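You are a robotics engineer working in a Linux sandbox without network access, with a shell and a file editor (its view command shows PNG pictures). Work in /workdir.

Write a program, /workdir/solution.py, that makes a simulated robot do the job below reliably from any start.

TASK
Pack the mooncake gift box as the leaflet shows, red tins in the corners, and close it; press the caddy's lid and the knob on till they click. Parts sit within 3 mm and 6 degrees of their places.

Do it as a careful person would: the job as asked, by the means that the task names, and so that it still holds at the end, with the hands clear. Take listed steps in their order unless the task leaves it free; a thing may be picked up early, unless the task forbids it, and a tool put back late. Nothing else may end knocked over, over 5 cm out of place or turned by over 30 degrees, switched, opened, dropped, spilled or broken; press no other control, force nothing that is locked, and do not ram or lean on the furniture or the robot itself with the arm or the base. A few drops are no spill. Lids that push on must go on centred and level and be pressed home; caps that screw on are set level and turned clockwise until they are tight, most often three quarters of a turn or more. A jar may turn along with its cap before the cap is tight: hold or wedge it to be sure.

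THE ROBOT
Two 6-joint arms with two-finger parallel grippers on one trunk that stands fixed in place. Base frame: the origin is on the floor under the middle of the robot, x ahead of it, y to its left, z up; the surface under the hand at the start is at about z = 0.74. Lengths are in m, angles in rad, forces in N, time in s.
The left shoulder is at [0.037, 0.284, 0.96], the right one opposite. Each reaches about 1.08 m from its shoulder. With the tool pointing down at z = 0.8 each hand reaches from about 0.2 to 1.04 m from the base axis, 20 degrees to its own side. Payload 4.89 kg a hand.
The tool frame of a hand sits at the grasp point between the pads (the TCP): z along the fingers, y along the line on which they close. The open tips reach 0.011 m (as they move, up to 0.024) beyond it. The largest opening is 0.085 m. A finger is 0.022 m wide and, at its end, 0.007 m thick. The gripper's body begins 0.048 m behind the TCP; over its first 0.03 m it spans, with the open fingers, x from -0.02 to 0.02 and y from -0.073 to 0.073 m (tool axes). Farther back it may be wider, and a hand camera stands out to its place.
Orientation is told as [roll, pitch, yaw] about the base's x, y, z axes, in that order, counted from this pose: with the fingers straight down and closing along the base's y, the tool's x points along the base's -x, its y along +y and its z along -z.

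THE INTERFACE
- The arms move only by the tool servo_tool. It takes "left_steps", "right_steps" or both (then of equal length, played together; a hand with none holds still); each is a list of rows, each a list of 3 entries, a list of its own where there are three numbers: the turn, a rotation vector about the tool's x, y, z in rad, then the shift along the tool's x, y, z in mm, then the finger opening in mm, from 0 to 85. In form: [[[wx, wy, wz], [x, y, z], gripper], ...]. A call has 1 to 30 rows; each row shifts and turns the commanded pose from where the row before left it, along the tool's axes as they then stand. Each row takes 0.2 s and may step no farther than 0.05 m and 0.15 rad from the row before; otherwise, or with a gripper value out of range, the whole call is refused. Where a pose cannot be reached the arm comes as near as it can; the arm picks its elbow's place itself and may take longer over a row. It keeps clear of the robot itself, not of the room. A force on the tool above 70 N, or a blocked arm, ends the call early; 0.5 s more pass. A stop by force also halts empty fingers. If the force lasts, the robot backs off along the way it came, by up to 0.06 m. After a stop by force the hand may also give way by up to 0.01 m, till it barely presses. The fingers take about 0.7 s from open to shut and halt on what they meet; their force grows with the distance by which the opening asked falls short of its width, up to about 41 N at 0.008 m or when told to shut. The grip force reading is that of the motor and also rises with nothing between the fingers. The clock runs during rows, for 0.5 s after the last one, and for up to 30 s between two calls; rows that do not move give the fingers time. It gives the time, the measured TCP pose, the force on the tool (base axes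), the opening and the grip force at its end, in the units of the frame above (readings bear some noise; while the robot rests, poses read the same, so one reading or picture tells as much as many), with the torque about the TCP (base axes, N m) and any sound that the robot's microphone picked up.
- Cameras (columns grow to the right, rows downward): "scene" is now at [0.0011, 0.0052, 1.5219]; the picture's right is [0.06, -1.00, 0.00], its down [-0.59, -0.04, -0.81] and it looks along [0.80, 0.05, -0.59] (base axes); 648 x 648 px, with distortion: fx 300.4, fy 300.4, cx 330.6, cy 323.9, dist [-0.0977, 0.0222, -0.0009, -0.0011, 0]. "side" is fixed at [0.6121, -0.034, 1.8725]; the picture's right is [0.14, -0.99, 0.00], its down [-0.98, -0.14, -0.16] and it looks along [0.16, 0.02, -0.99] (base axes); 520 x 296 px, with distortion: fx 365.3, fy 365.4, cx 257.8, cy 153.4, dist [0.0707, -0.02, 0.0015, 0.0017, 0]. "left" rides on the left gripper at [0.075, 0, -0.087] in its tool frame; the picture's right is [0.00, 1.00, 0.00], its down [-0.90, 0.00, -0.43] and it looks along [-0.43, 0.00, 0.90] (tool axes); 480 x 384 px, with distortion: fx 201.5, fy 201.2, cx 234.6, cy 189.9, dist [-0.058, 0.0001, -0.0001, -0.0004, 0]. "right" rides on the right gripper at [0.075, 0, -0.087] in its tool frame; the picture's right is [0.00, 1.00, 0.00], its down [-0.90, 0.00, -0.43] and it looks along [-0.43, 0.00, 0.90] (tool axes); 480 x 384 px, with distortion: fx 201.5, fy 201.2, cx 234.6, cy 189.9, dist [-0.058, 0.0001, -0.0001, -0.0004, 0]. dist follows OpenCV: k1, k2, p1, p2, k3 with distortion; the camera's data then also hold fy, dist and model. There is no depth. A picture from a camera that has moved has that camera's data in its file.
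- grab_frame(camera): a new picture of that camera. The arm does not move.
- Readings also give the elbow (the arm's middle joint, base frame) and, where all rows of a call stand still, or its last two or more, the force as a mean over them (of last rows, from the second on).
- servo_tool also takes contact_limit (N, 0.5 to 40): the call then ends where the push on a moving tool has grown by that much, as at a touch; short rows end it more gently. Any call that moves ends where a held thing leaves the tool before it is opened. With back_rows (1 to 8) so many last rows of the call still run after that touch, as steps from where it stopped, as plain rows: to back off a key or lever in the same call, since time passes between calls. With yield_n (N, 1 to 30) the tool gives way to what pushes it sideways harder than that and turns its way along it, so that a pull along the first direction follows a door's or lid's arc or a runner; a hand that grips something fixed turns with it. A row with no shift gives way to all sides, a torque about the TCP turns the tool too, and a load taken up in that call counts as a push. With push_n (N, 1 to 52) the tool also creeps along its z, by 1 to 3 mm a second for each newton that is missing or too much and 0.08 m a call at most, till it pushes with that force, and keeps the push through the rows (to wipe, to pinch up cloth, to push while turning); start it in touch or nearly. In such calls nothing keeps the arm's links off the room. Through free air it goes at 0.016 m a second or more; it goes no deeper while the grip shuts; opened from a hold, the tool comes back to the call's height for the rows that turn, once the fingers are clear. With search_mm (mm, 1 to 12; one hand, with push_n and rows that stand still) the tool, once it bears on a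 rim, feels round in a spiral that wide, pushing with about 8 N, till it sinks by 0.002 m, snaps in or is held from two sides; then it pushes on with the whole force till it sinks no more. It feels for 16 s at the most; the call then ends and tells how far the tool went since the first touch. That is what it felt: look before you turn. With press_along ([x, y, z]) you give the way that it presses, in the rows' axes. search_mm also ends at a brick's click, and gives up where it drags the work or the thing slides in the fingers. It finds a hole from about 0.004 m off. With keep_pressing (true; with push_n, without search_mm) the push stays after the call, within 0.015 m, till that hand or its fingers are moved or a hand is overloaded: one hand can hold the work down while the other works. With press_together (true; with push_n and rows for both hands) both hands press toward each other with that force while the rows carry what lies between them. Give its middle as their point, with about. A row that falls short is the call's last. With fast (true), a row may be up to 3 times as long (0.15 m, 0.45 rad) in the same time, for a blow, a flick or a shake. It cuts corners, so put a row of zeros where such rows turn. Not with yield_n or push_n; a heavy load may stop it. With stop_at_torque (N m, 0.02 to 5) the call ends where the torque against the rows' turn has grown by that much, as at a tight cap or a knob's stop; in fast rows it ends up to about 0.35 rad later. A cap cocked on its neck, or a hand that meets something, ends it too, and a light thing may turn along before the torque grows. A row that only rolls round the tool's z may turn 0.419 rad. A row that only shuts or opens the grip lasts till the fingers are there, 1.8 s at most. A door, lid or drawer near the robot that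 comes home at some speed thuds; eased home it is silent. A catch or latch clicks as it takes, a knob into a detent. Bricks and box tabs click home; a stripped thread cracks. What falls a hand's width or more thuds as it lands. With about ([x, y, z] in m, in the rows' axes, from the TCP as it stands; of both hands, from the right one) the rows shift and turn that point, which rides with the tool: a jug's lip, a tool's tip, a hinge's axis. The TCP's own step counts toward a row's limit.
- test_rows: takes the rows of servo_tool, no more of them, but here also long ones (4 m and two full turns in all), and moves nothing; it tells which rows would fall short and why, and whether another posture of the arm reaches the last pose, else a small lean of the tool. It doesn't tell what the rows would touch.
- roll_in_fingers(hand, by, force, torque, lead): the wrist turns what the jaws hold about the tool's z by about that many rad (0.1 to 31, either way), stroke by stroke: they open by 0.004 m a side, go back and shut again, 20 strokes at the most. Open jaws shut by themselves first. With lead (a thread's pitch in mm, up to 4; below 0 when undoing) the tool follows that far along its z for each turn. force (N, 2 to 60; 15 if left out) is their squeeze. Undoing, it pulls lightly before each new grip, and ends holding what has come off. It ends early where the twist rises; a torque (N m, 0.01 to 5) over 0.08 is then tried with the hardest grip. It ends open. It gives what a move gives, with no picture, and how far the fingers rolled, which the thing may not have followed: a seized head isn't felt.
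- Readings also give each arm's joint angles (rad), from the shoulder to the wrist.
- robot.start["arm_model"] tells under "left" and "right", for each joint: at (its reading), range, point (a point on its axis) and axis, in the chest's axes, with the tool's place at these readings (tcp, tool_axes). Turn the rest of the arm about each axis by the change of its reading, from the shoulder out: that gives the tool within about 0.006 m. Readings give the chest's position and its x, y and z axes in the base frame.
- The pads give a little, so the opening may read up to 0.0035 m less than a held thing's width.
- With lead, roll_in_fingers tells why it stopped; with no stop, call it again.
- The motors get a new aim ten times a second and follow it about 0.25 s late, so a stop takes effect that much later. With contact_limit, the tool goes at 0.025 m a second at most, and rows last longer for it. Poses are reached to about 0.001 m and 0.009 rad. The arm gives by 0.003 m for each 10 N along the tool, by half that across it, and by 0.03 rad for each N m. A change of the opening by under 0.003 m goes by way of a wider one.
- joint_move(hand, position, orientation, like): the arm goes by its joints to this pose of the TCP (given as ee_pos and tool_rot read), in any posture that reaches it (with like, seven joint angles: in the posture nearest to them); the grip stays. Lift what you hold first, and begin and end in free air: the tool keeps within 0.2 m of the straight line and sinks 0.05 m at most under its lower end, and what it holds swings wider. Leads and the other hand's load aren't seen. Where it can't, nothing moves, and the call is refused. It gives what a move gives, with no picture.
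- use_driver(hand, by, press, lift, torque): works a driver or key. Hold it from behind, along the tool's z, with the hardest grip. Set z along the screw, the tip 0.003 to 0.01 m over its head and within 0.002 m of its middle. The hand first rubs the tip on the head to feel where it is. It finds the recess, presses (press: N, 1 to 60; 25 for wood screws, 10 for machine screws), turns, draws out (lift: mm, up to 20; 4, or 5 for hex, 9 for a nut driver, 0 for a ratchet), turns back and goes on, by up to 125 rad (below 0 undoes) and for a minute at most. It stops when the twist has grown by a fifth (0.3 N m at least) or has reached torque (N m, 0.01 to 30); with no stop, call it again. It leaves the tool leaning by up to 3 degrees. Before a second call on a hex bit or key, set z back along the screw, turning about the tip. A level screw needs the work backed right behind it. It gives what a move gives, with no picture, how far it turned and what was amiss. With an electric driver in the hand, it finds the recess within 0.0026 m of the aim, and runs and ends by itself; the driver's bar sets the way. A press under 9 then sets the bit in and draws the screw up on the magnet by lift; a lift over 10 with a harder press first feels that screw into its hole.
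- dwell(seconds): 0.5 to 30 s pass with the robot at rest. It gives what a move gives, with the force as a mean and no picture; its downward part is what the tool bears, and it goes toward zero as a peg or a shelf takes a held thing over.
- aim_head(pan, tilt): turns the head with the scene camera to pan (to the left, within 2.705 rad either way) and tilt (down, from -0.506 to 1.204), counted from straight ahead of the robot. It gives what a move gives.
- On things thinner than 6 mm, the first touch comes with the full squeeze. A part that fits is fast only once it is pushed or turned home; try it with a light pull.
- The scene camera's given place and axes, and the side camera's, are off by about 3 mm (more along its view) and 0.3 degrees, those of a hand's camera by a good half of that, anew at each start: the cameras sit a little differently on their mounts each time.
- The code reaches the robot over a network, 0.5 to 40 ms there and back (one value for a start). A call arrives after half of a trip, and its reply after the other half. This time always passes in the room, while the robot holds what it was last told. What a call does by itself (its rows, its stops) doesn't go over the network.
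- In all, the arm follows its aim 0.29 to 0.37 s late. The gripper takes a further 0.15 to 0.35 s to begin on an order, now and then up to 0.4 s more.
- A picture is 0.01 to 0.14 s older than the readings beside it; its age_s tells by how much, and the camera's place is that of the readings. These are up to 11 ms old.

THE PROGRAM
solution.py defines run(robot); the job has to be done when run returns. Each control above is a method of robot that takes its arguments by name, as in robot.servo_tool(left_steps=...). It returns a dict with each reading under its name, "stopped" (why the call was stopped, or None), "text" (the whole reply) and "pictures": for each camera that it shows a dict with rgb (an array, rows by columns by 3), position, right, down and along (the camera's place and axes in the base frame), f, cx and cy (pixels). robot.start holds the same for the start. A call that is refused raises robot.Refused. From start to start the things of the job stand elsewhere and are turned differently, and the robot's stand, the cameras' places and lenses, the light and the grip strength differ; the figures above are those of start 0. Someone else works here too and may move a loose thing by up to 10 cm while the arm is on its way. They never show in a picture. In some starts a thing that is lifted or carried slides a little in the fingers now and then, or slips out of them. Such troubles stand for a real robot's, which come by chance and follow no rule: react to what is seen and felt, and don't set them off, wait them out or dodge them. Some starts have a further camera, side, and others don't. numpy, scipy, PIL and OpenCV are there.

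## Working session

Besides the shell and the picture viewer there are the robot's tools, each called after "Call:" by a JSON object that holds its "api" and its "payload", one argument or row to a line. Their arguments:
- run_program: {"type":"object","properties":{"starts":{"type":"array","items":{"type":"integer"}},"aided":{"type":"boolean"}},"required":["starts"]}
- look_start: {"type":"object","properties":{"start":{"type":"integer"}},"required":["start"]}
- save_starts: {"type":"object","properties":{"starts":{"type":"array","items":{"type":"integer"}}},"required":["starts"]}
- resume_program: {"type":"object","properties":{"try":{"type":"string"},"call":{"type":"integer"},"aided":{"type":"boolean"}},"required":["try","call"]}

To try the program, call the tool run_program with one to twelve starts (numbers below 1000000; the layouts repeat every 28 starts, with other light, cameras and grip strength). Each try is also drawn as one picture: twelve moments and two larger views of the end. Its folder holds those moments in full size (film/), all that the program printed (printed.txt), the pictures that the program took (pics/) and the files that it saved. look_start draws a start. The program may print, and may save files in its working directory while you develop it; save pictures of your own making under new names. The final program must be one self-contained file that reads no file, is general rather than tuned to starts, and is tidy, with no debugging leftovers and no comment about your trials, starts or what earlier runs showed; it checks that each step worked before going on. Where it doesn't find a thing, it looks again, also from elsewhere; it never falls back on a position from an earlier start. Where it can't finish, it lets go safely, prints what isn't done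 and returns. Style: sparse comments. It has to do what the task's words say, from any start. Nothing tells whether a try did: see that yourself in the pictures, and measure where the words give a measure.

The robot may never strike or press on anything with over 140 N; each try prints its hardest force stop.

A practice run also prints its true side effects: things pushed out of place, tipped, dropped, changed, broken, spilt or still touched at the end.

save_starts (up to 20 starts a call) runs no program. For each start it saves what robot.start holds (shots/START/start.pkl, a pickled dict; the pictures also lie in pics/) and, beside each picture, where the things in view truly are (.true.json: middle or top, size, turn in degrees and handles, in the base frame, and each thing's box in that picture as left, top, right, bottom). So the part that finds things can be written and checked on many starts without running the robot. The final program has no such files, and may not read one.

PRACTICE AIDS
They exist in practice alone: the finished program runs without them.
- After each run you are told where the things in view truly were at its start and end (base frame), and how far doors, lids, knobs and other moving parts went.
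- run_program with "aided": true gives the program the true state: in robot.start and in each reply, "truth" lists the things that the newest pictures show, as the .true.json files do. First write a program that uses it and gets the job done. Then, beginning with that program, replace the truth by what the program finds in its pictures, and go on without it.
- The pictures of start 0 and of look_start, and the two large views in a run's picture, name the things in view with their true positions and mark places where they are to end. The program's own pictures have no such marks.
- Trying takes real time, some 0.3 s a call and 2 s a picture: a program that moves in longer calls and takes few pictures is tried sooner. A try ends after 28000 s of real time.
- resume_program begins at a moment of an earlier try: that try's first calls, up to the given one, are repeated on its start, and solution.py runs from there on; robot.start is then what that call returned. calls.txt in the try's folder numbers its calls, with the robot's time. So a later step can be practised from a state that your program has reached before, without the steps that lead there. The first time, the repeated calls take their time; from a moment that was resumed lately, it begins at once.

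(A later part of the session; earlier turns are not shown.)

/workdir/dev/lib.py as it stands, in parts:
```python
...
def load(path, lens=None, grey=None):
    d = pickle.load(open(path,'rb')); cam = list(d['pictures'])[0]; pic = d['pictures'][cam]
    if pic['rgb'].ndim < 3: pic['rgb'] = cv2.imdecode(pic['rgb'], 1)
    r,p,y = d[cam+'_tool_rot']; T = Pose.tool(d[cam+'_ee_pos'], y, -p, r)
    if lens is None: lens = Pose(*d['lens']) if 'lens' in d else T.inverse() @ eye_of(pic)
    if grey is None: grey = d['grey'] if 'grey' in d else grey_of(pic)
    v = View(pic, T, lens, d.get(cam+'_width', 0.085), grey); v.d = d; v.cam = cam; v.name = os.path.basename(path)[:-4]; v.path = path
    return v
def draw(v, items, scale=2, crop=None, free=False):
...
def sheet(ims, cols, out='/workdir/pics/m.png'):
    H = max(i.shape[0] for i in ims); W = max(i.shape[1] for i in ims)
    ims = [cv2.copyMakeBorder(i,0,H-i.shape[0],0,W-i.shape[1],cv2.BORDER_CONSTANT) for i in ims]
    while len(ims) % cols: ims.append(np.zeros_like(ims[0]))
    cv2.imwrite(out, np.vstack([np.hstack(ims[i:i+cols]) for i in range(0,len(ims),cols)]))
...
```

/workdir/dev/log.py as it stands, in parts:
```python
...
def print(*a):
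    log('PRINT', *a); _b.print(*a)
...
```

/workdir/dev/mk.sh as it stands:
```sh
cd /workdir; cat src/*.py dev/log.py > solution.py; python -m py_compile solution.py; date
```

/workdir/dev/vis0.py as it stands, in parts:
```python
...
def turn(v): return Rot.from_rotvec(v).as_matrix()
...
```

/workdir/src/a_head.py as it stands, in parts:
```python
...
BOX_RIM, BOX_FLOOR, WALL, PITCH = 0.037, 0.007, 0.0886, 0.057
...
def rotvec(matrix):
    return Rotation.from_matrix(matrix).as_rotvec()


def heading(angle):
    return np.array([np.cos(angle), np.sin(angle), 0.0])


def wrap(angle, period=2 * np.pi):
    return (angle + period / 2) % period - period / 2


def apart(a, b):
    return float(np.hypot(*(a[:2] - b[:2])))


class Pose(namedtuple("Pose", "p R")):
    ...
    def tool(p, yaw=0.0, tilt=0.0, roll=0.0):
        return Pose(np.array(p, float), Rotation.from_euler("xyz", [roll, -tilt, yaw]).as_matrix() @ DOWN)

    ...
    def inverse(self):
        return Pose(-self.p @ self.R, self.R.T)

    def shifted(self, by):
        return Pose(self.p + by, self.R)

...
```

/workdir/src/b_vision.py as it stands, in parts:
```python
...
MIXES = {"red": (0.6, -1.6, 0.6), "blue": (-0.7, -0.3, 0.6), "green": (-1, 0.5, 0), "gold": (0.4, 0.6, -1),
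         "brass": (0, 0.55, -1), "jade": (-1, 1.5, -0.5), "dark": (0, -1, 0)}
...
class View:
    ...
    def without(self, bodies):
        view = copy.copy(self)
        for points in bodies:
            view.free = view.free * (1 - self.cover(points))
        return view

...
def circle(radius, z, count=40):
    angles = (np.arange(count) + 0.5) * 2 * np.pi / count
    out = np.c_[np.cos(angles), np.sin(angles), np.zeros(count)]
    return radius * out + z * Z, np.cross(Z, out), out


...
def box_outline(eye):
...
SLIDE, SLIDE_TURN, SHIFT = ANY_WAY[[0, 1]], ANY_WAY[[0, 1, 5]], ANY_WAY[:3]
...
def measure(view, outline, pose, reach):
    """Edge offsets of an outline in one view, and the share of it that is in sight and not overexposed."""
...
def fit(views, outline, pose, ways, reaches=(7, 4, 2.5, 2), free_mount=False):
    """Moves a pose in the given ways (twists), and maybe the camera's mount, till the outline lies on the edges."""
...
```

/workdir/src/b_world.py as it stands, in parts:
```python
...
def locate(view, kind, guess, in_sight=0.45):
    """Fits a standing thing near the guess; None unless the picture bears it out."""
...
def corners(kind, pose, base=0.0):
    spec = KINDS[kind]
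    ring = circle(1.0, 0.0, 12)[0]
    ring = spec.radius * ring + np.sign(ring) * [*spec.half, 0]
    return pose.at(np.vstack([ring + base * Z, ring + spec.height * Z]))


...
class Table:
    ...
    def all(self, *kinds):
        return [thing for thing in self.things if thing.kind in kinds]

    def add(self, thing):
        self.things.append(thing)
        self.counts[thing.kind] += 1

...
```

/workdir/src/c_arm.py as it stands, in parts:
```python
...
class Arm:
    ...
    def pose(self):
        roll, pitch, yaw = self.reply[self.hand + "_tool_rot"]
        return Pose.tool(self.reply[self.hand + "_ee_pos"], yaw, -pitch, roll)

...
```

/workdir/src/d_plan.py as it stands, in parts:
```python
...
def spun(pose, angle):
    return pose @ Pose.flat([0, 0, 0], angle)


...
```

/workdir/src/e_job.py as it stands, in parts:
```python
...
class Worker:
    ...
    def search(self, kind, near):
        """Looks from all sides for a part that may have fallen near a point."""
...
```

```bash
cd /workdir && cp solution.py dev/solution_052.py && sh dev/mk.sh && sed -n 140,330p src/b_vision.py
```

```text
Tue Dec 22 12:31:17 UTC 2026
def lathe(colour, profile, eye, cut_top=False):
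    """Silhouette of a convex turned body; with cut_top its colour ends at the top rim's near side."""
    normals = [(0, -1)] + [(z1 - z0, r0 - r1) for (r0, z0), (r1, z1) in zip(profile, profile[1:])] + [(0, 1)]
    middle = (profile[0][1] + profile[-1][1]) / 2 * Z
    parts = []
    for k, (radius, z) in enumerate(profile):
        points, along, out = circle(radius, z)
        below, above = (np.sum((eye - points) * (a * out + b * Z), 1) > 0 for a, b in normals[k:k + 2])
        if cut_top and k == len(profile) - 1:
            parts.append((points[below], along[below], np.tile(-Z, (below.sum(), 1))))
        else:
            keep = below != above
            parts.append((points[keep], along[keep], middle - points[keep]))
    distance = np.hypot(*eye[:2])
    for (r0, z0), (r1, z1) in zip(profile, profile[1:]):
        if r0 == r1 and distance > 1.2 * r0:
            slant = distance / np.linalg.norm(eye - middle)
            count = max(1, int((z1 - z0) * slant / r0 * 6))
            for side in (1, -1):
                out = heading(np.arctan2(eye[1], eye[0]) + side * np.arccos(r0 / distance))
                points = r0 * out + np.outer(z0 + (z1 - z0) * (np.arange(count) + 0.5) / count, Z)
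                parts.append((points, np.tile(Z, (count, 1)), np.tile(-out, (count, 1))))
    return (colour, *map(np.vstack, zip(*parts)))


def block(colour, half, eye, spacing):
    """Silhouette of a block that stands on the origin."""
    middle, parts = half[2] * Z, []
    for k, a, b in itertools.product(range(3), (1, -1), (1, -1)):
        along, first, second = np.roll(np.eye(3), -k, axis=0)
        centre = middle + half * (a * first + b * second)
        if ((eye - centre) @ (a * first) > 0) != ((eye - centre) @ (b * second) > 0):
            count = max(3, int(2 * half[k] / spacing))
            points = centre + np.outer(np.linspace(-1, 1, count) * max(half[k] - 0.004, 0), along)
            parts.append((points, np.tile(along, (count, 1)), middle - points))
    return (colour, *map(np.vstack, zip(*parts)))


def square(half, z, places):
    out = np.repeat([X, Y, -X, -Y], len(places), axis=0)
    along = np.cross(Z, out)
    return half * out + np.tile(places, 4)[:, None] * along + z * Z, along, out


def box_outline(eye):
    places = np.r_[np.linspace(-0.083, -0.036, 8), np.linspace(-0.021, 0.021, 7), np.linspace(0.036, 0.083, 8)]
    liner, along, out = square(0.0901, 0.0366, places)
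    wall, flange = square(0.0917, 0.038, places)[0], square(0.1, 0.0, places)[0]
    behind, facing = out @ eye < 0.07, out @ eye > 0.115
    return [("dark", liner, along, out), ("dark", wall[behind], along[behind], -out[behind]),
            ("gold", flange[facing], along[facing], -out[facing])]


def lid_outline(eye):
    points, along, out = circle(*LID_DISC)
    return [("red", points, along, out), block("red", np.array([LID_HALF, LID_HALF, LID_TOP / 2]), eye, 0.008)]


def caddy_outline(eye):
    points, along, out = circle(*CADDY_TOP)
    top = [("gold", points, along, -out)]
    return top + [lathe("green", CADDY, eye, cut_top=True)] if np.hypot(*eye[:2]) > 0.4 * eye[2] else top


def card_outline(eye):
    return [block("gold", CARD * [1, 1, 0.5], eye, 0.006)]


def dot_outline(colour):
    points, along, out = circle(*TIN_DOT, count=16)
    return lambda eye: [(colour, points, along, out)] if eye[2] - TIN_DOT[1] > 0.2 * np.linalg.norm(eye) else []


def cap_top_outline(eye):
    points, along, out = circle(*CAP_TOP)
    return [("jade", points, along, -out)]


def tin_outline(colour):
    dot = dot_outline(colour)
    return lambda eye: [lathe(colour, TIN, eye)] + dot(eye)


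def turned(colour, profile):
    return lambda eye: [lathe(colour, profile, eye)]


ANY_WAY = np.eye(6)
SLIDE, SLIDE_TURN, SHIFT = ANY_WAY[[0, 1]], ANY_WAY[[0, 1, 5]], ANY_WAY[:3]

Fit = namedtuple("Fit", "pose support seen")


def measure(view, outline, pose, reach):
    """Edge offsets of an outline in one view, and the share of it that is in sight and not overexposed."""
    found, total = [], 0
    for colour, points, along, inward in outline(pose.local(view.eye.p)):
        total += len(points)
        points = pose.at(points)
        keep = view.sees(points)
        if keep.any():
            found.append((points[keep], *view.edges(colour, points[keep], along[keep] @ pose.R.T,
                                                    inward[keep] @ pose.R.T, reach)))
    if not found:
        return None
    points, uv, normal, offset, hit = (np.concatenate(column) for column in zip(*found))
    keep = hit | ~view.masks["white"][tuple(uv.round().astype(int).T[::-1])]
    return points[keep], uv[keep], normal[keep], offset[keep], hit[keep], keep.sum() / total


def robust_solve(jacobian, offset, scale, stiffness):
    step, weight = np.zeros(jacobian.shape[1]), 1 / (1 + (offset / (3 * scale)) ** 2)
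    for _ in range(6):
        step = np.linalg.solve(jacobian.T * weight @ jacobian + np.diag(stiffness), jacobian.T * weight @ offset)
        weight = 1 / (1 + ((offset - jacobian @ step) / scale) ** 2) ** 2
    return step


def fit(views, outline, pose, ways, reaches=(7, 4, 2.5, 2), free_mount=False):
    """Moves a pose in the given ways (twists), and maybe the camera's mount, till the outline lies on the edges."""
    support = seen = 0.0
    stiffness = [3.0 if way[3:].any() else 2e3 for way in ways] + free_mount * [2e3] * 6
    for reach in reaches:
        rows, offsets, hits, shares = [], [], [], []
        for view in views:
            found = measure(view, outline, pose, reach)
            if found:
                points, uv, normal, offset, hit, share = found
                shifts = [way[:3] + np.cross(way[3:], points - pose.p) for way in ways]
                if free_mount:
                    shifts += [-axis for axis in view.eye.R.T]
                    shifts += [np.cross(points - view.eye.p, axis) for axis in view.eye.R.T]
                rows.append(np.stack([np.sum((view.project(points + 1e-5 * s) - uv) * normal, 1) / 1e-5
                                      for s in shifts], 1))
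                offsets.append(offset), hits.append(hit), shares.append(share)
        if not rows or np.concatenate(hits).sum() < 8:
            return Fit(pose, 0.0, 0.0)
        jacobian, offset, hit = np.vstack(rows), np.concatenate(offsets), np.concatenate(hits)
        step = robust_solve(jacobian[hit], offset[hit], max(0.9, reach / 2.5), stiffness)
        pose = pose.moved(step[:len(ways)] @ ways)
        for view in views if free_mount else []:
            view.eye = view.eye @ Pose(step[-6:-3], turn(step[-3:]))
        support, seen = float(np.mean(hit & (abs(offset - jacobian @ step) < 1.0))), max(shares)
    return Fit(pose, support, seen)
```

Call:
{"api": "run_program", "payload": {
  "starts": [73,70]
}}

```text
start 73: the program ran to its end; ended at 384 s after 212 calls; force stops 0; side effects: none; picture: runs/053_start73/film.png
truly, at the start (base frame, m): mooncake box base middle [0.871, 0.08, 0.758], turned -39.0 degrees; slotted card divider middle [0.649, -0.197, 0.759], turned -95.0 degrees; slotted card divider middle [0.685, -0.2, 0.759], turned -95.0 degrees; slotted card divider middle [0.72, -0.203, 0.759], turned -95.0 degrees; slotted card divider middle [0.756, -0.206, 0.759], turned -95.0 degrees; lotus mooncake tin middle [0.945, -0.191, 0.762], turned 42.0 degrees; lotus mooncake tin middle [1.063, -0.275, 0.762], turned 107.0 degrees; lotus mooncake tin middle [0.841, -0.327, 0.762], turned -109.0 degrees; lotus mooncake tin middle [0.73, -0.366, 0.762], turned 20.0 degrees; bean mooncake tin middle [0.899, -0.41, 0.762], turned 128.0 degrees; bean mooncake tin middle [0.843, -0.209, 0.762], turned -158.0 degrees; bean mooncake tin middle [0.949, -0.104, 0.762], turned -84.0 degrees; bean mooncake tin middle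 [0.956, -0.285, 0.762], turned -104.0 degrees; tea caddy middle [0.659, 0.159, 0.76], turned 162.0 degrees; mooncake box lid middle [0.889, 0.367, 0.771], turned -175.0 degrees; tea caddy lid middle [0.722, 0.33, 0.746], turned -158.0 degrees
truly, at the end (base frame, m): mooncake box base middle [0.871, 0.08, 0.758], turned -39.0 degrees; slotted card divider middle [0.649, -0.197, 0.759], turned -95.0 degrees; slotted card divider middle [0.685, -0.2, 0.759], turned -95.0 degrees; slotted card divider middle [0.72, -0.203, 0.759], turned -95.0 degrees; slotted card divider middle [0.756, -0.206, 0.759], turned -95.0 degrees; lotus mooncake tin middle [0.945, -0.191, 0.762], turned 42.0 degrees; lotus mooncake tin middle [1.063, -0.275, 0.762], turned 107.0 degrees; lotus mooncake tin middle [0.841, -0.327, 0.762], turned -109.0 degrees; lotus mooncake tin middle [0.73, -0.366, 0.762], turned 20.0 degrees; bean mooncake tin middle [0.899, -0.41, 0.762], turned 128.0 degrees; bean mooncake tin middle [0.843, -0.209, 0.762], turned -158.0 degrees; bean mooncake tin middle [0.949, -0.104, 0.762], turned -84.0 degrees; bean mooncake tin middle [0.956, -0.285, 0.762], turned -104.0 degrees; tea caddy middle [0.659, 0.159, 0.76], turned 162.0 degrees; mooncake box lid middle [0.889, 0.367, 0.771], turned -175.0 degrees; tea caddy lid middle [0.722, 0.33, 0.746], turned -158.0 degrees
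Setback: the box has moved.
Setback: the box has moved.
Setback: the box has moved.
Setback: the box has moved.
Setback: the box has moved.
Setback: the box has moved.
Setback: the box has moved.
Not done: left camera, right camera, divider 1, divider 2, divider 3, divider 4, red tin 1, red tin 2, red tin 3, red tin 4, blue tin 1, blue tin 2, blue tin 3, blue tin 4, caddy's lid, closed caddy, knob, last check, box lid.

start 70: the program ran to its end; ended at 721 s after 429 calls; force stops 0; side effects: none; picture: runs/053_start70/film.png
truly, at the start (base frame, m): 
truly, at the end (base frame, m): mooncake box base middle [0.847, 0.064, 0.758], turned -96.0 degrees; slotted card divider middle [0.85, 0.093, 0.761], turned -6.0 degrees; slotted card divider middle [0.843, 0.036, 0.761], turned -6.0 degrees; slotted card divider middle [0.875, 0.061, 0.761], turned -96.0 degrees; slotted card divider middle [0.818, 0.068, 0.761], turned -96.0 degrees; lotus mooncake tin middle [0.796, 0.126, 0.769], turned -6.0 degrees; lotus mooncake tin middle [0.896, 0.002, 0.769], turned -110.0 degrees; lotus mooncake tin middle [0.783, 0.014, 0.769], turned -101.0 degrees; lotus mooncake tin middle [0.909, 0.115, 0.769], turned -61.0 degrees; bean mooncake tin middle [0.79, 0.071, 0.769], turned 8.0 degrees; bean mooncake tin middle [0.841, 0.008, 0.769], turned -127.0 degrees; bean mooncake tin middle [0.852, 0.121, 0.769], turned -74.0 degrees; bean mooncake tin middle [0.903, 0.058, 0.769], turned -63.0 degrees; tea caddy middle [0.846, 0.064, 0.767], turned 16.0 degrees; mooncake box lid middle [0.846, 0.065, 0.775], turned 174.0 degrees; tea caddy lid middle [0.846, 0.064, 0.785], turned -149.0 degrees
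The box is packed and closed.
```

```bash
cd /workdir && head -40 runs/053_start73/log.txt | cut -c1-160; cat > dev/u9.py <<'E'
exec(open('/workdir/dev/lib.py').read())
run=sys.argv[1]; n=int(sys.argv[2])
vs=[load('/workdir/runs/%s/v%03d.pkl'%(run,k)) for k in range(n,n+6)]
box=[Pose(p,R) for k,p,R in vs[0].d['things'] if k=='box'][0]
found = fit(vs, box_outline, box, SLIDE_TURN, (10, 7, 4, 3, 2, 2), free_mount=True)
print(box.p,np.degrees(box.yaw),found.pose.p,np.degrees(found.pose.yaw),found.support,[round(fit([v], box_outline, found.pose, 0 * SLIDE, (2,)).support,2) for v in vs])
ims=[]
for v in vs:
    im=draw(v,[],scale=2)
    P,uv,nm,off,hit,sh=measure(v,box_outline,found.pose,2)
    for u,o,h in zip(uv,off,hit): cv2.circle(im,tuple(np.round((u+0.5)*2-0.5).astype(int)),1,(0,255,0) if h and abs(o)<1 else ((255,0,0) if h else (255,0,255)),-1)
    ims.append(im[:640,120:840])
sheet(ims,3,'/workdir/pics/cal73.png')
E
python dev/u9.py 053_start73 9
```

```text
  26.0 survey to v008 [('lid', 0.88, 0.36), ('box', 0.87, 0.08), ('red', 0.94, -0.2), ('red', 0.84, -0.32), ('red', 1.06, -0.28), ('red', 0.73, -0.36), ('blue',
  26.0 STEP calibrate []
  58.6 PRINT Setback: the box has moved.
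  85.3 survey to v022 [('lid', 0.88, 0.36), ('red', 0.94, -0.2), ('red', 0.84, -0.32), ('red', 1.06, -0.28), ('red', 0.73, -0.36), ('blue', 0.84, -0.21), ('blue
  85.3 STEP calibrate []
 112.2 PRINT Setback: the box has moved.
 139.0 survey to v036 [('lid', 0.88, 0.36), ('red', 0.94, -0.2), ('red', 0.84, -0.32), ('red', 1.06, -0.28), ('red', 0.73, -0.36), ('blue', 0.84, -0.21), ('blue
 139.0 STEP calibrate []
 166.0 PRINT Setback: the box has moved.
 192.4 survey to v050 [('lid', 0.88, 0.36), ('red', 0.94, -0.2), ('red', 0.84, -0.32), ('red', 1.06, -0.28), ('red', 0.73, -0.36), ('blue', 0.84, -0.21), ('blue
 192.4 STEP calibrate []
 219.4 PRINT Setback: the box has moved.
 245.8 survey to v064 [('lid', 0.88, 0.36), ('red', 0.94, -0.2), ('red', 0.84, -0.32), ('red', 1.06, -0.28), ('red', 0.73, -0.36), ('blue', 0.84, -0.21), ('blue
 245.8 STEP calibrate []
 272.8 PRINT Setback: the box has moved.
 299.3 survey to v078 [('lid', 0.88, 0.36), ('red', 0.94, -0.2), ('red', 0.84, -0.32), ('red', 1.06, -0.28), ('red', 0.73, -0.36), ('blue', 0.84, -0.21), ('blue
 299.3 STEP calibrate []
 326.2 PRINT Setback: the box has moved.
 352.8 survey to v092 [('lid', 0.88, 0.36), ('red', 0.94, -0.2), ('red', 0.84, -0.32), ('red', 1.06, -0.28), ('red', 0.73, -0.36), ('blue', 0.84, -0.21), ('blue
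 352.8 STEP calibrate []
 379.8 PRINT Setback: the box has moved.
 384.2 PRINT Not done: left camera, right camera, divider 1, divider 2, divider 3, divider 4, red tin 1, red tin 2, red tin 3, red tin 4, blue tin 1, blue tin 2
[0.8659 0.0765 0.74  ] -39.364626156018005 [0.8658 0.0796 0.74  ] -35.02483327463058 0.6029106029106029 [0.59, 0.64, 0.55, 0.5, 0.6, 0.7]
```

View /workdir/pics/cal73.png

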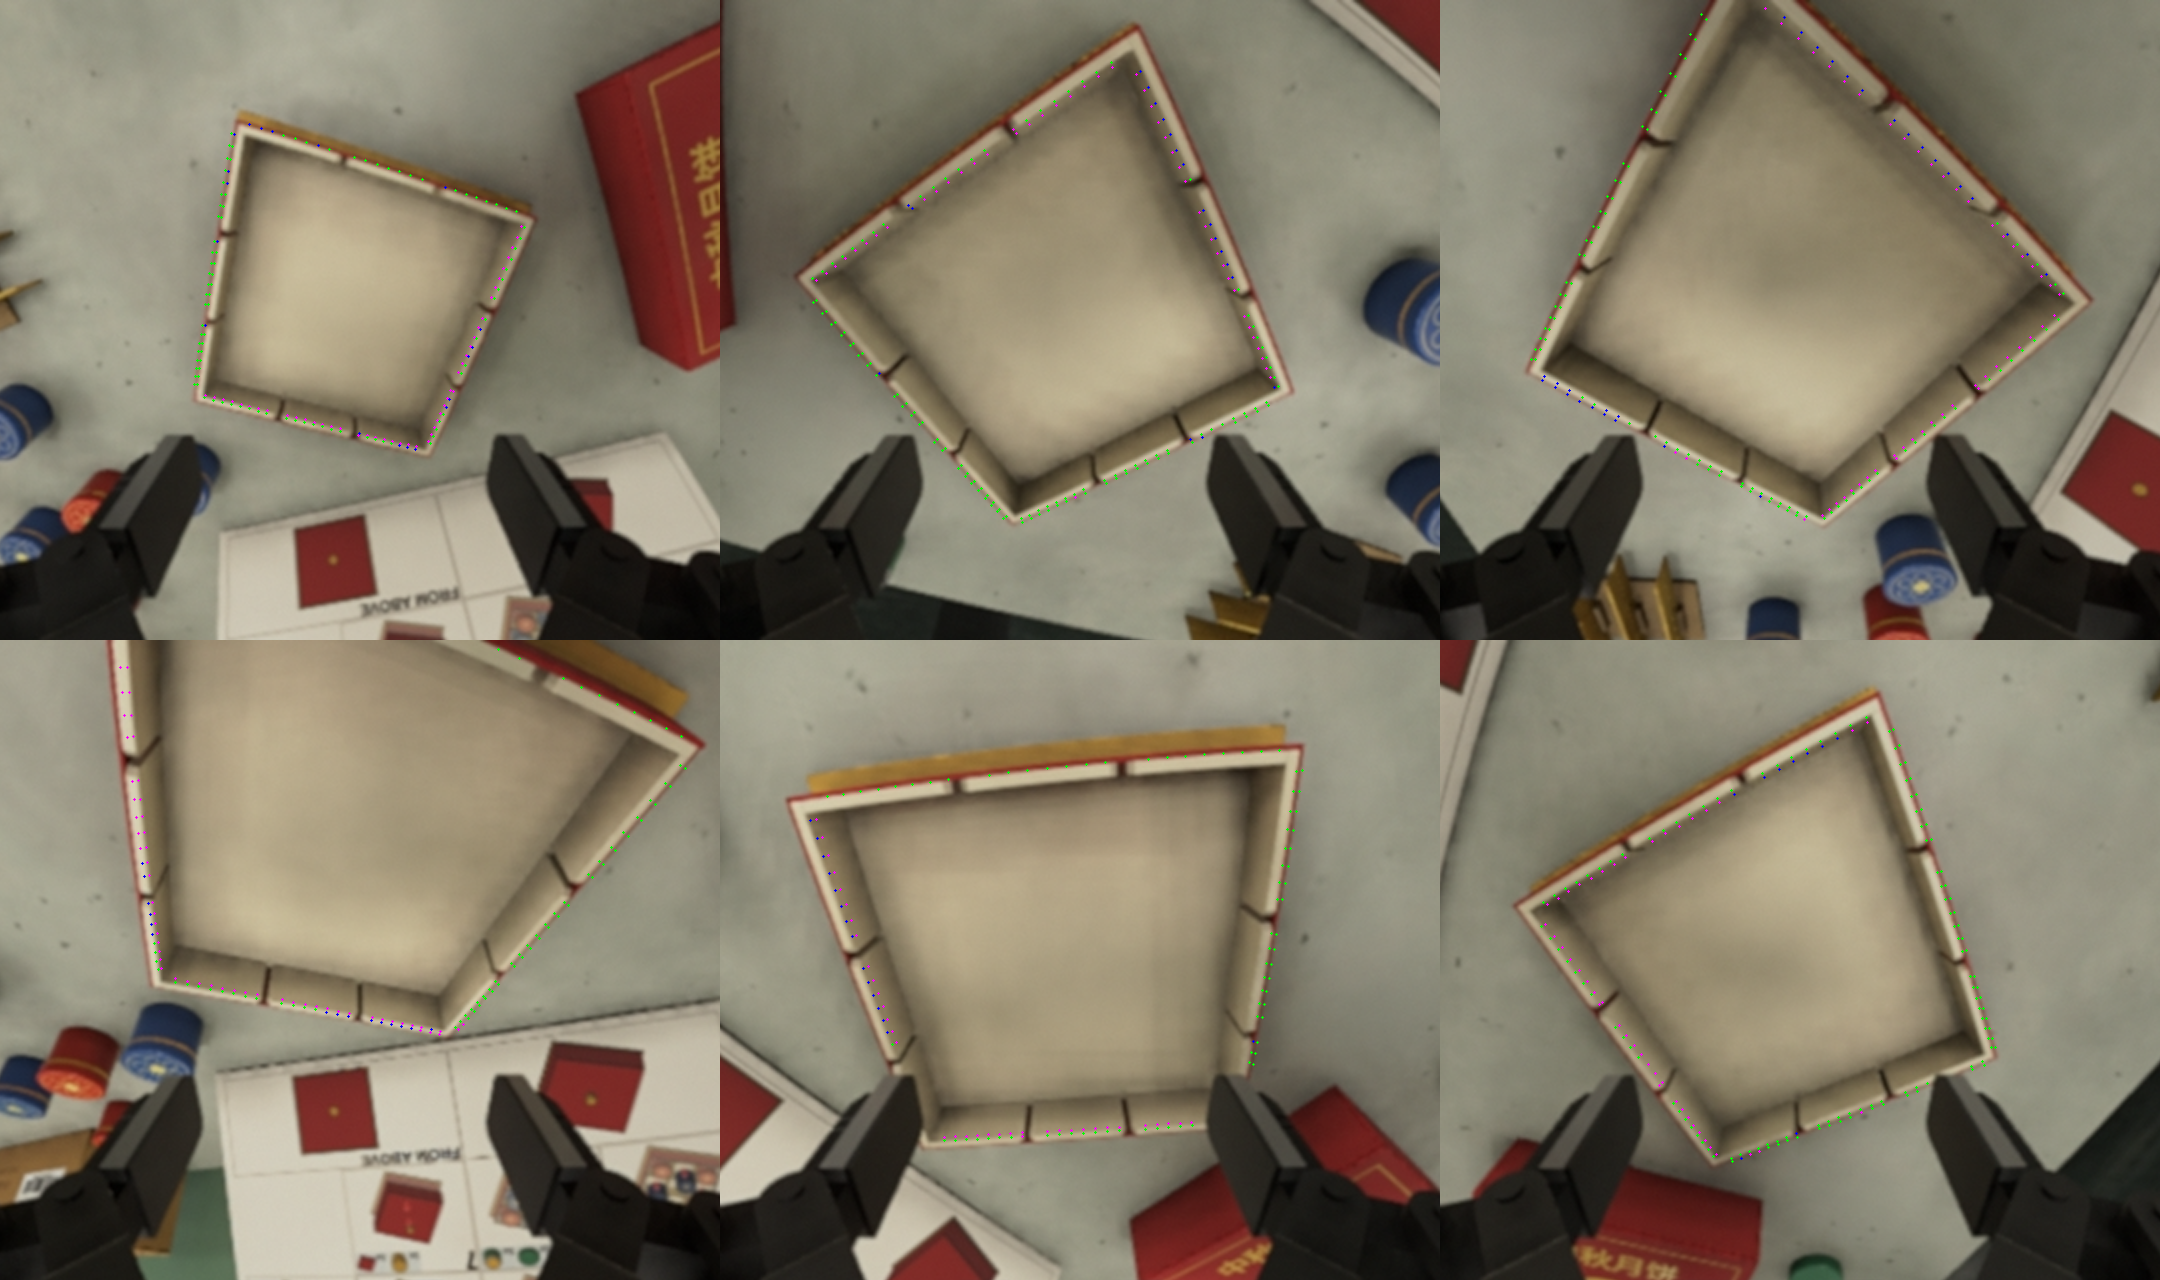

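```bash
cd /workdir && cat > dev/u10.py <<'E'
exec(open('/workdir/dev/lib.py').read())
import time
from multiprocessing import Pool
def one(a):
    run,n=a
    try: vs=[load('%s/v%03d.pkl'%(run,k)) for k in range(n,n+6)]
    except Exception as e: return None
    if len({v.cam for v in vs})>1: return None
    box=[Pose(p,R) for k,p,R in vs[0].d['things'] if k=='box']
    if not box: return None
    box=box[0]; out=[]; t=time.time()
    for x,y in itertools.product((0,0.005,-0.005),repeat=2):
        ws=[copy.copy(v) for v in vs]
        f=fit(ws, box_outline, box.shifted([x,y,0]), SLIDE_TURN, (10, 7, 4, 3, 2, 2), free_mount=True)
        out.append((f.support,min(fit([v], box_outline, f.pose, 0 * SLIDE, (2,)).support for v in ws),f.pose,vs[0].eye.inverse()@ws[0].eye))
    b=max(out,key=lambda o:o[0])
    return '%-14s %-5s best %.2f min %.2f moved %.1f mount %s %s | %s %.1fs'%(run.split('/')[-1],vs[0].cam,b[0],b[1],1000*apart(b[2].p,box.p),(b[3].p*1000).round(1),np.degrees(rotvec(b[3].R)).round(1),' '.join('%.2f'%o[0] for o in out),time.time()-t)
if __name__=='__main__':
    seen=set(); jobs=[]
    for r in sorted(glob.glob('/workdir/runs/0[345]*'),reverse=True):
        s=r.split('start')[1]
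        if s not in seen and os.path.exists(r+'/v020.pkl'): seen.add(s); jobs+=[(r,9),(r,15)]
    with Pool(2) as p:
        for o in p.imap(one,jobs):
            if o: print(o,flush=True)
E
timeout 560 python dev/u10.py > dev/cal.txt; wc -l dev/cal.txt; head -3 dev/cal.txt; echo; sort -k4,4n dev/cal.txt | head -12; echo; awk '{for(i=1;i<=NF;i++) if($i=="|") {if ($(i+1)<$4-0.03) print}}' dev/cal.txt
```

```text
197 dev/cal.txt
053_start73    left  best 0.94 min 0.84 moved 6.2 mount [1.1 2.9 3. ] [-0.2  0.3  0.3] | 0.60 0.60 0.67 0.67 0.94 0.67 0.64 0.64 0.63 0.9s
053_start70    left  best 0.98 min 0.92 moved 1.0 mount [ 0.9  0.4 -1.9] [ 0.1 -0.1  0.1] | 0.98 0.98 0.98 0.98 0.98 0.98 0.98 0.98 0.98 0.8s
053_start70    right best 1.00 min 0.99 moved 0.3 mount [ 1.1  0.2 -2.3] [0.2 0.2 0.4] | 1.00 1.00 1.00 1.00 1.00 1.00 1.00 1.00 1.00 0.8s

046_start312   right best 0.86 min 0.70 moved 0.1 mount [ 2.2  0.7 -1.3] [0.3 0.1 0.3] | 0.86 0.86 0.86 0.86 0.86 0.86 0.86 0.86 0.86 0.9s
032_start89    left  best 0.88 min 0.79 moved 3.9 mount [ 0.3  1.7 -1.1] [-0.1  0.3  0.1] | 0.88 0.88 0.88 0.88 0.88 0.88 0.88 0.88 0.61 0.9s
033_start96    right best 0.88 min 0.68 moved 0.0 mount [-1.   0.7 -2.3] [-0.1 -0.  -0.2] | 0.88 0.88 0.88 0.88 0.88 0.88 0.88 0.88 0.88 0.8s
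035_start172   right best 0.88 min 0.72 moved 0.2 mount [ 1.9  2.9 -1.6] [-0.1  0.1 -0. ] | 0.88 0.88 0.88 0.88 0.88 0.88 0.88 0.88 0.64 0.8s
038_start253   left  best 0.88 min 0.80 moved 1.5 mount [-2.2 -1.3 -2.3] [ 0.   0.3 -0.1] | 0.88 0.88 0.88 0.88 0.88 0.88 0.88 0.88 0.88 0.8s
046_start538   left  best 0.88 min 0.76 moved 1.4 mount [-0.6  0.8  0.2] [ 0.2  0.3 -0.3] | 0.88 0.88 0.88 0.88 0.88 0.88 0.88 0.88 0.88 0.9s
032_start90    left  best 0.90 min 0.76 moved 1.3 mount [ 1.1 -0.3 -1.8] [-0.   0.   0.1] | 0.90 0.90 0.90 0.90 0.90 0.90 0.90 0.90 0.90 0.8s
032_start94    left  best 0.90 min 0.81 moved 3.7 mount [ 1.6  1.  -2. ] [ 0.   0.4 -0.2] | 0.90 0.90 0.90 0.90 0.90 0.90 0.90 0.90 0.90 0.9s
039_start282   right best 0.90 min 0.74 moved 0.2 mount [ 3.6  2.  -2.1] [ 0.2  0.3 -0. ] | 0.90 0.90 0.90 0.90 0.90 0.90 0.90 0.90 0.90 0.9s
039_start287   right best 0.90 min 0.77 moved 0.1 mount [-0.3  2.1 -3.2] [0.1 0.1 0. ] | 0.90 0.90 0.90 0.90 0.90 0.90 0.90 0.90 0.90 0.8s
046_start425   right best 0.90 min 0.77 moved 0.1 mount [-0.6  1.2  0.8] [0.1 0.2 0.1] | 0.90 0.90 0.90 0.90 0.90 0.90 0.90 0.90 0.90 0.9s
032_start95    right best 0.91 min 0.78 moved 0.2 mount [-0.6  1.2  2.2] [0.  0.  0.1] | 0.91 0.91 0.91 0.91 0.91 0.91 0.91 0.91 0.91 0.9s

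053_start73    left  best 0.94 min 0.84 moved 6.2 mount [1.1 2.9 3. ] [-0.2  0.3  0.3] | 0.60 0.60 0.67 0.67 0.94 0.67 0.64 0.64 0.63 0.9s
```

```bash
cd /workdir && cat > dev/u11.py <<'E'
exec(open('/workdir/dev/lib.py').read())
from multiprocessing import Pool
MIXES['crimson']=(1,-2,1)
def rim(colour):
    return lambda eye: [(colour, *box_outline(eye)[0][1:])]
R6=(10, 7, 4, 3, 2, 2)
def one(a):
    run,n=a; rng=np.random.default_rng(n+len(run))
    vs=[load('%s/v%03d.pkl'%(run,k)) for k in range(n,n+6)]
    box=[Pose(p,R) for k,p,R in vs[0].d['things'] if k=='box']
    if not box or len({v.cam for v in vs})>1: return None
    def go(vs,g,coarse=None):
        ws=[copy.copy(v) for v in vs]
        if coarse: g=fit(ws,rim(coarse),g,SLIDE_TURN,(16,10,6),free_mount=True).pose
        return fit(ws, box_outline, g, SLIDE_TURN, (4,3,2,2) if coarse else R6, free_mount=True),ws
    f,ws=max((go(vs,box[0].shifted([x,y,0])) for x,y in itertools.product((0,0.005,-0.005),repeat=2)),key=lambda o:o[0].support)
    res=[]
    rng=np.random.default_rng(abs(hash((run,n)))%2**31)
    for k in range(5):
        if k==0: us,g=vs,box[0]
        else:
            e=Pose(rng.normal(0,0.003,3),turn(rng.normal(0,0.007,3))); us=[copy.copy(w) for w in ws]
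            for u in us: u.eye=u.eye@e
            g=f.pose.shifted(np.r_[rng.normal(0,0.005,2),0])
        good=lambda o: apart(o.pose.p,f.pose.p)<0.0003 and o.support>f.support-0.03
        res.append([good(go(us,g)[0]),good(max((go(us,g.shifted([x,y,0]))[0] for x,y in itertools.product((0,0.005,-0.005),repeat=2)),key=lambda o:o.support)),good(go(us,g,'red')[0]),good(go(us,g,'crimson')[0])])
    return run,n,np.array(res)
if __name__=='__main__':
    seen=set(); jobs=[]
    for r in sorted(glob.glob('/workdir/runs/0[345]*'),reverse=True):
        s=r.split('start')[1]
        if s not in seen and os.path.exists(r+'/v020.pkl'): seen.add(s); jobs+=[(r,9),(r,15)]
    with Pool(2) as p: out=[o for o in p.imap(one,jobs[:150]) if o]
    A=np.array([o[2] for o in out]); print(len(A),'real',A[:,0].mean(0),'perturbed',A[:,1:].mean((0,1)))
    for o in out:
        if not o[2][:,2:].all(): print(o[0],o[1],o[2].sum(0))
E
timeout 570 python dev/u11.py
```

```text
139 real [0.9928 1.     1.     1.    ] perturbed [0.8921 0.982  0.9982 1.    ]
/workdir/runs/046_start284 9 [4 5 4 5]
```

```bash
cd /workdir && cat > dev/u12.py <<'E'
exec(open('/workdir/dev/lib.py').read())
import re
from multiprocessing import Pool
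MIXES['crimson']=(1,-2,1)
rim=lambda eye: [('crimson', *box_outline(eye)[0][1:])]
def one(a):
    run,n=a; rng=np.random.default_rng(n*7+int(run.split('start')[1]))
    v=load('%s/v%03d.pkl'%(run,n)); d=v.d
    box=[Pose(p,R) for k,p,R in d['things'] if k=='box']
    if not box: return None
    if d['load']: v=v.without([corners(d['load'][0], v.tool@Pose(*d['load'][1:]))])
    v=v.without([corners(k,Pose(p,R),BOX_RIM-BOX_FLOOR) for k,p,R in d['packed'] if k!='card'])
    f=locate(v,'box',box[0],0.25)
    if not f: return None
    res=[]
    for r in (0,0.003,0.005,0.007,0.010,0.015,0.025):
        g=box[0] if r==0 else spun(f.pose.shifted(r*heading(rng.uniform(0,6.28))),rng.normal(0,0.015))
        row=[]
        for reaches in (None,(10,6)):
            o=locate(v,'box',fit([v],rim,g,SLIDE_TURN,reaches).pose if reaches else g,0.25)
            row.append(1 if o is None else (0 if apart(o.pose.p,f.pose.p)<0.0007 and abs(wrap(o.pose.yaw-f.pose.yaw))<0.006 else 2))
        res.append(row)
    return run,n,np.array(res),len(d['packed'])
if __name__=='__main__':
    seen=set(); jobs=[]
    for r in sorted(glob.glob('/workdir/runs/0[345]*'),reverse=True):
        s=r.split('start')[1]
        if s not in seen and os.path.exists(r+'/v020.pkl'):
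            seen.add(s); jobs+=[(r,int(n)) for n in re.findall(r'see v(\d+) box',open(r+'/log.txt').read())][len(seen)%3::3]
    with Pool(2) as p: out=[o for o in p.imap(one,jobs) if o]
    A=np.array([o[2] for o in out]); print(len(A))
    for m in (0,1): print('method',m,'lost',(A[:,:,m]==1).sum(0),'wrong',(A[:,:,m]==2).sum(0))
    for o in out:
        if o[2][:2,1].any(): print(o[0],o[1],o[3],o[2][:,1])
E
timeout 570 python dev/u12.py | head -40
```

```text
642
method 0 lost [  0   0  10  89 258 476 582] wrong [  0   1  72 196 246 149  60]
method 1 lost [  0   0   0   3  25 186 520] wrong [  1   1   3  40 134 187 105]
/workdir/runs/038_start252 56 2 [2 2 2 2 2 2 2]
```

```bash
cd /workdir && grep -h "GONE.* box\|NEW.* box" runs/0[345]*/log.txt | wc -l; grep "GONE.* box\|NEW.* box" runs/0[345]*/log.txt | head -20; grep "see v[0-9]* box" runs/0[345]*/log.txt | python -c "
import sys,re,math
for l in sys.stdin:
    m=re.search(r'd \[(\S+), (\S+)\]',l)
    if math.hypot(float(m[1]),float(m[2]))>3.5: print(l.strip())
" | head -30
cat > dev/u12.py <<'E'
exec(open('/workdir/dev/lib.py').read())
import re
from multiprocessing import Pool
MIXES['crimson']=(1,-2,1)
rim=lambda eye: [('crimson', *box_outline(eye)[0][1:])]
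def one(a):
    run,n=a; rng=np.random.default_rng(n*7+int(run.split('start')[1]))
    v=load('%s/v%03d.pkl'%(run,n)); d=v.d
    box=[Pose(p,R) for k,p,R in d['things'] if k=='box']
    if not box: return None
    if d['load']: v=v.without([corners(d['load'][0], v.tool@Pose(*d['load'][1:]))])
    v=v.without([corners(k,Pose(p,R),BOX_RIM-BOX_FLOOR) for k,p,R in d['packed'] if k!='card'])
    f=locate(v,'box',box[0],0.25)
    if not f: return None
    res=[]
    for r in (0,0.003,0.005,0.007,0.010,0.015,0.025,0.05):
        g=box[0] if r==0 else spun(f.pose.shifted(r*heading(rng.uniform(0,6.28))),rng.normal(0,0.015))
        row=[]
        for reaches in (None,(10,6),(20,12,6)):
            o=locate(v,'box',fit([v],rim,g,SLIDE_TURN,reaches).pose if reaches else g,0.25)
            if o is None: row.append((1,0,0)); continue
            row.append((0 if apart(o.pose.p,f.pose.p)<0.0007 and abs(wrap(o.pose.yaw-f.pose.yaw))<0.006 else 2,o.support,fit([v],rim,o.pose,0*SLIDE,(2,)).support))
        res.append(row)
    return run,n,np.array(res),len(d['packed'])
if __name__=='__main__':
    seen=set(); jobs=[]
    for r in sorted(glob.glob('/workdir/runs/0[345]*'),reverse=True):
        s=r.split('start')[1]
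        if s not in seen and os.path.exists(r+'/v020.pkl'):
            seen.add(s); jobs+=[(r,int(n)) for n in re.findall(r'see v(\d+) box',open(r+'/log.txt').read())][len(seen)%3::3]
    with Pool(2) as p: out=[o for o in p.imap(one,jobs) if o]
    pickle.dump(out,open('/tmp/u12.pk','wb'))
    A=np.array([o[2] for o in out]); print(len(A))
    for m in (0,1,2): print('method',m,'lost',(A[:,:,m,0]==1).sum(0),'wrong',(A[:,:,m,0]==2).sum(0))
    q=[0,0.3,1,5,25,50,75,95,99,100]
    for c in (1,2): print('right',np.percentile(A[:,0,0,c],q).round(2),'wrong',np.percentile(A[...,c][A[...,0]==2],q).round(2))
    for o in sorted(out,key=lambda o:o[2][0,0,2])[:6]: print(o[0],o[1],o[3],o[2][0].round(2).tolist())
E
timeout 570 python dev/u12.py | head -40
```

```text
12
runs/034_start141/log.txt: 808.9    GONE v096 box [826.1, 50.2]
runs/034_start141/log.txt: 808.9    NEW v096 box [827.6, 58.3] 0.02
runs/036_start198/log.txt: 273.1    GONE v041 box [884.6, 89.3]
runs/036_start198/log.txt: 273.1    NEW v041 box [834.7, 171.3] 1.16
runs/036_start198/log.txt: 277.1    GONE v043 box [834.7, 171.3]
runs/036_start198/log.txt: 277.1    NEW v043 box [858.4, 161.1] 1.16
runs/037_start229/log.txt: 388.0    GONE v055 box [870.0, 146.5]
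runs/037_start229/log.txt: 388.0    NEW v055 box [876.2, 156.8] 0.09
runs/038_start254/log.txt: 235.6    GONE v033 box [884.4, 89.7]
runs/038_start254/log.txt: 235.6    NEW v033 box [928.1, 135.7] 1.21
runs/038_start254/log.txt: 343.3    GONE v043 box [928.1, 135.7]
runs/038_start254/log.txt: 343.3    NEW v043 box [893.8, 148.5] 1.21
runs/035_start174/log.txt: 277.6    see v038 box [850.7, 101.0] d [-0.9, -7.7] dyaw -28.4
runs/037_start226/log.txt: 215.0    see v030 box [882.0, 87.7] d [-2.4, -2.6] dyaw -2.8
642
method 0 lost [  0   0  10  89 258 476 582 632] wrong [  0   1  72 196 246 149  60  10]
method 1 lost [  0   0   0   3  25 186 520 619] wrong [  1   1   3  40 134 187 105  23]
method 2 lost [  0   0   0   1   3  17 140 584] wrong [ 1  1  1  1  1 35 81 57]
right [0.75 0.76 0.84 0.93 0.99 1.   1.   1.   1.   1.  ] wrong [0.6  0.6  0.6  0.61 0.67 0.73 0.79 0.88 0.94 1.  ]
right [0.12 0.12 0.22 0.35 0.61 0.79 0.94 1.   1.   1.  ] wrong [0.   0.05 0.11 0.18 0.39 0.52 0.61 0.7  0.83 1.  ]
/workdir/runs/046_start312 35 3 [[0.0, 0.88, 0.12], [0.0, 0.88, 0.13], [0.0, 0.88, 0.13]]
/workdir/runs/038_start253 39 2 [[0.0, 0.92, 0.12], [0.0, 0.92, 0.12], [0.0, 0.92, 0.12]]
/workdir/runs/046_start452 51 5 [[0.0, 0.99, 0.12], [0.0, 0.99, 0.12], [0.0, 0.99, 0.12]]
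/workdir/runs/034_start149 30 2 [[0.0, 0.96, 0.13], [0.0, 0.96, 0.13], [0.0, 0.96, 0.13]]
/workdir/runs/046_start452 63 8 [[0.0, 1.0, 0.18], [0.0, 1.0, 0.18], [0.0, 1.0, 0.18]]
/workdir/runs/038_start253 58 3 [[0.0, 0.9, 0.18], [0.0, 0.9, 0.18], [0.0, 0.9, 0.18]]
```

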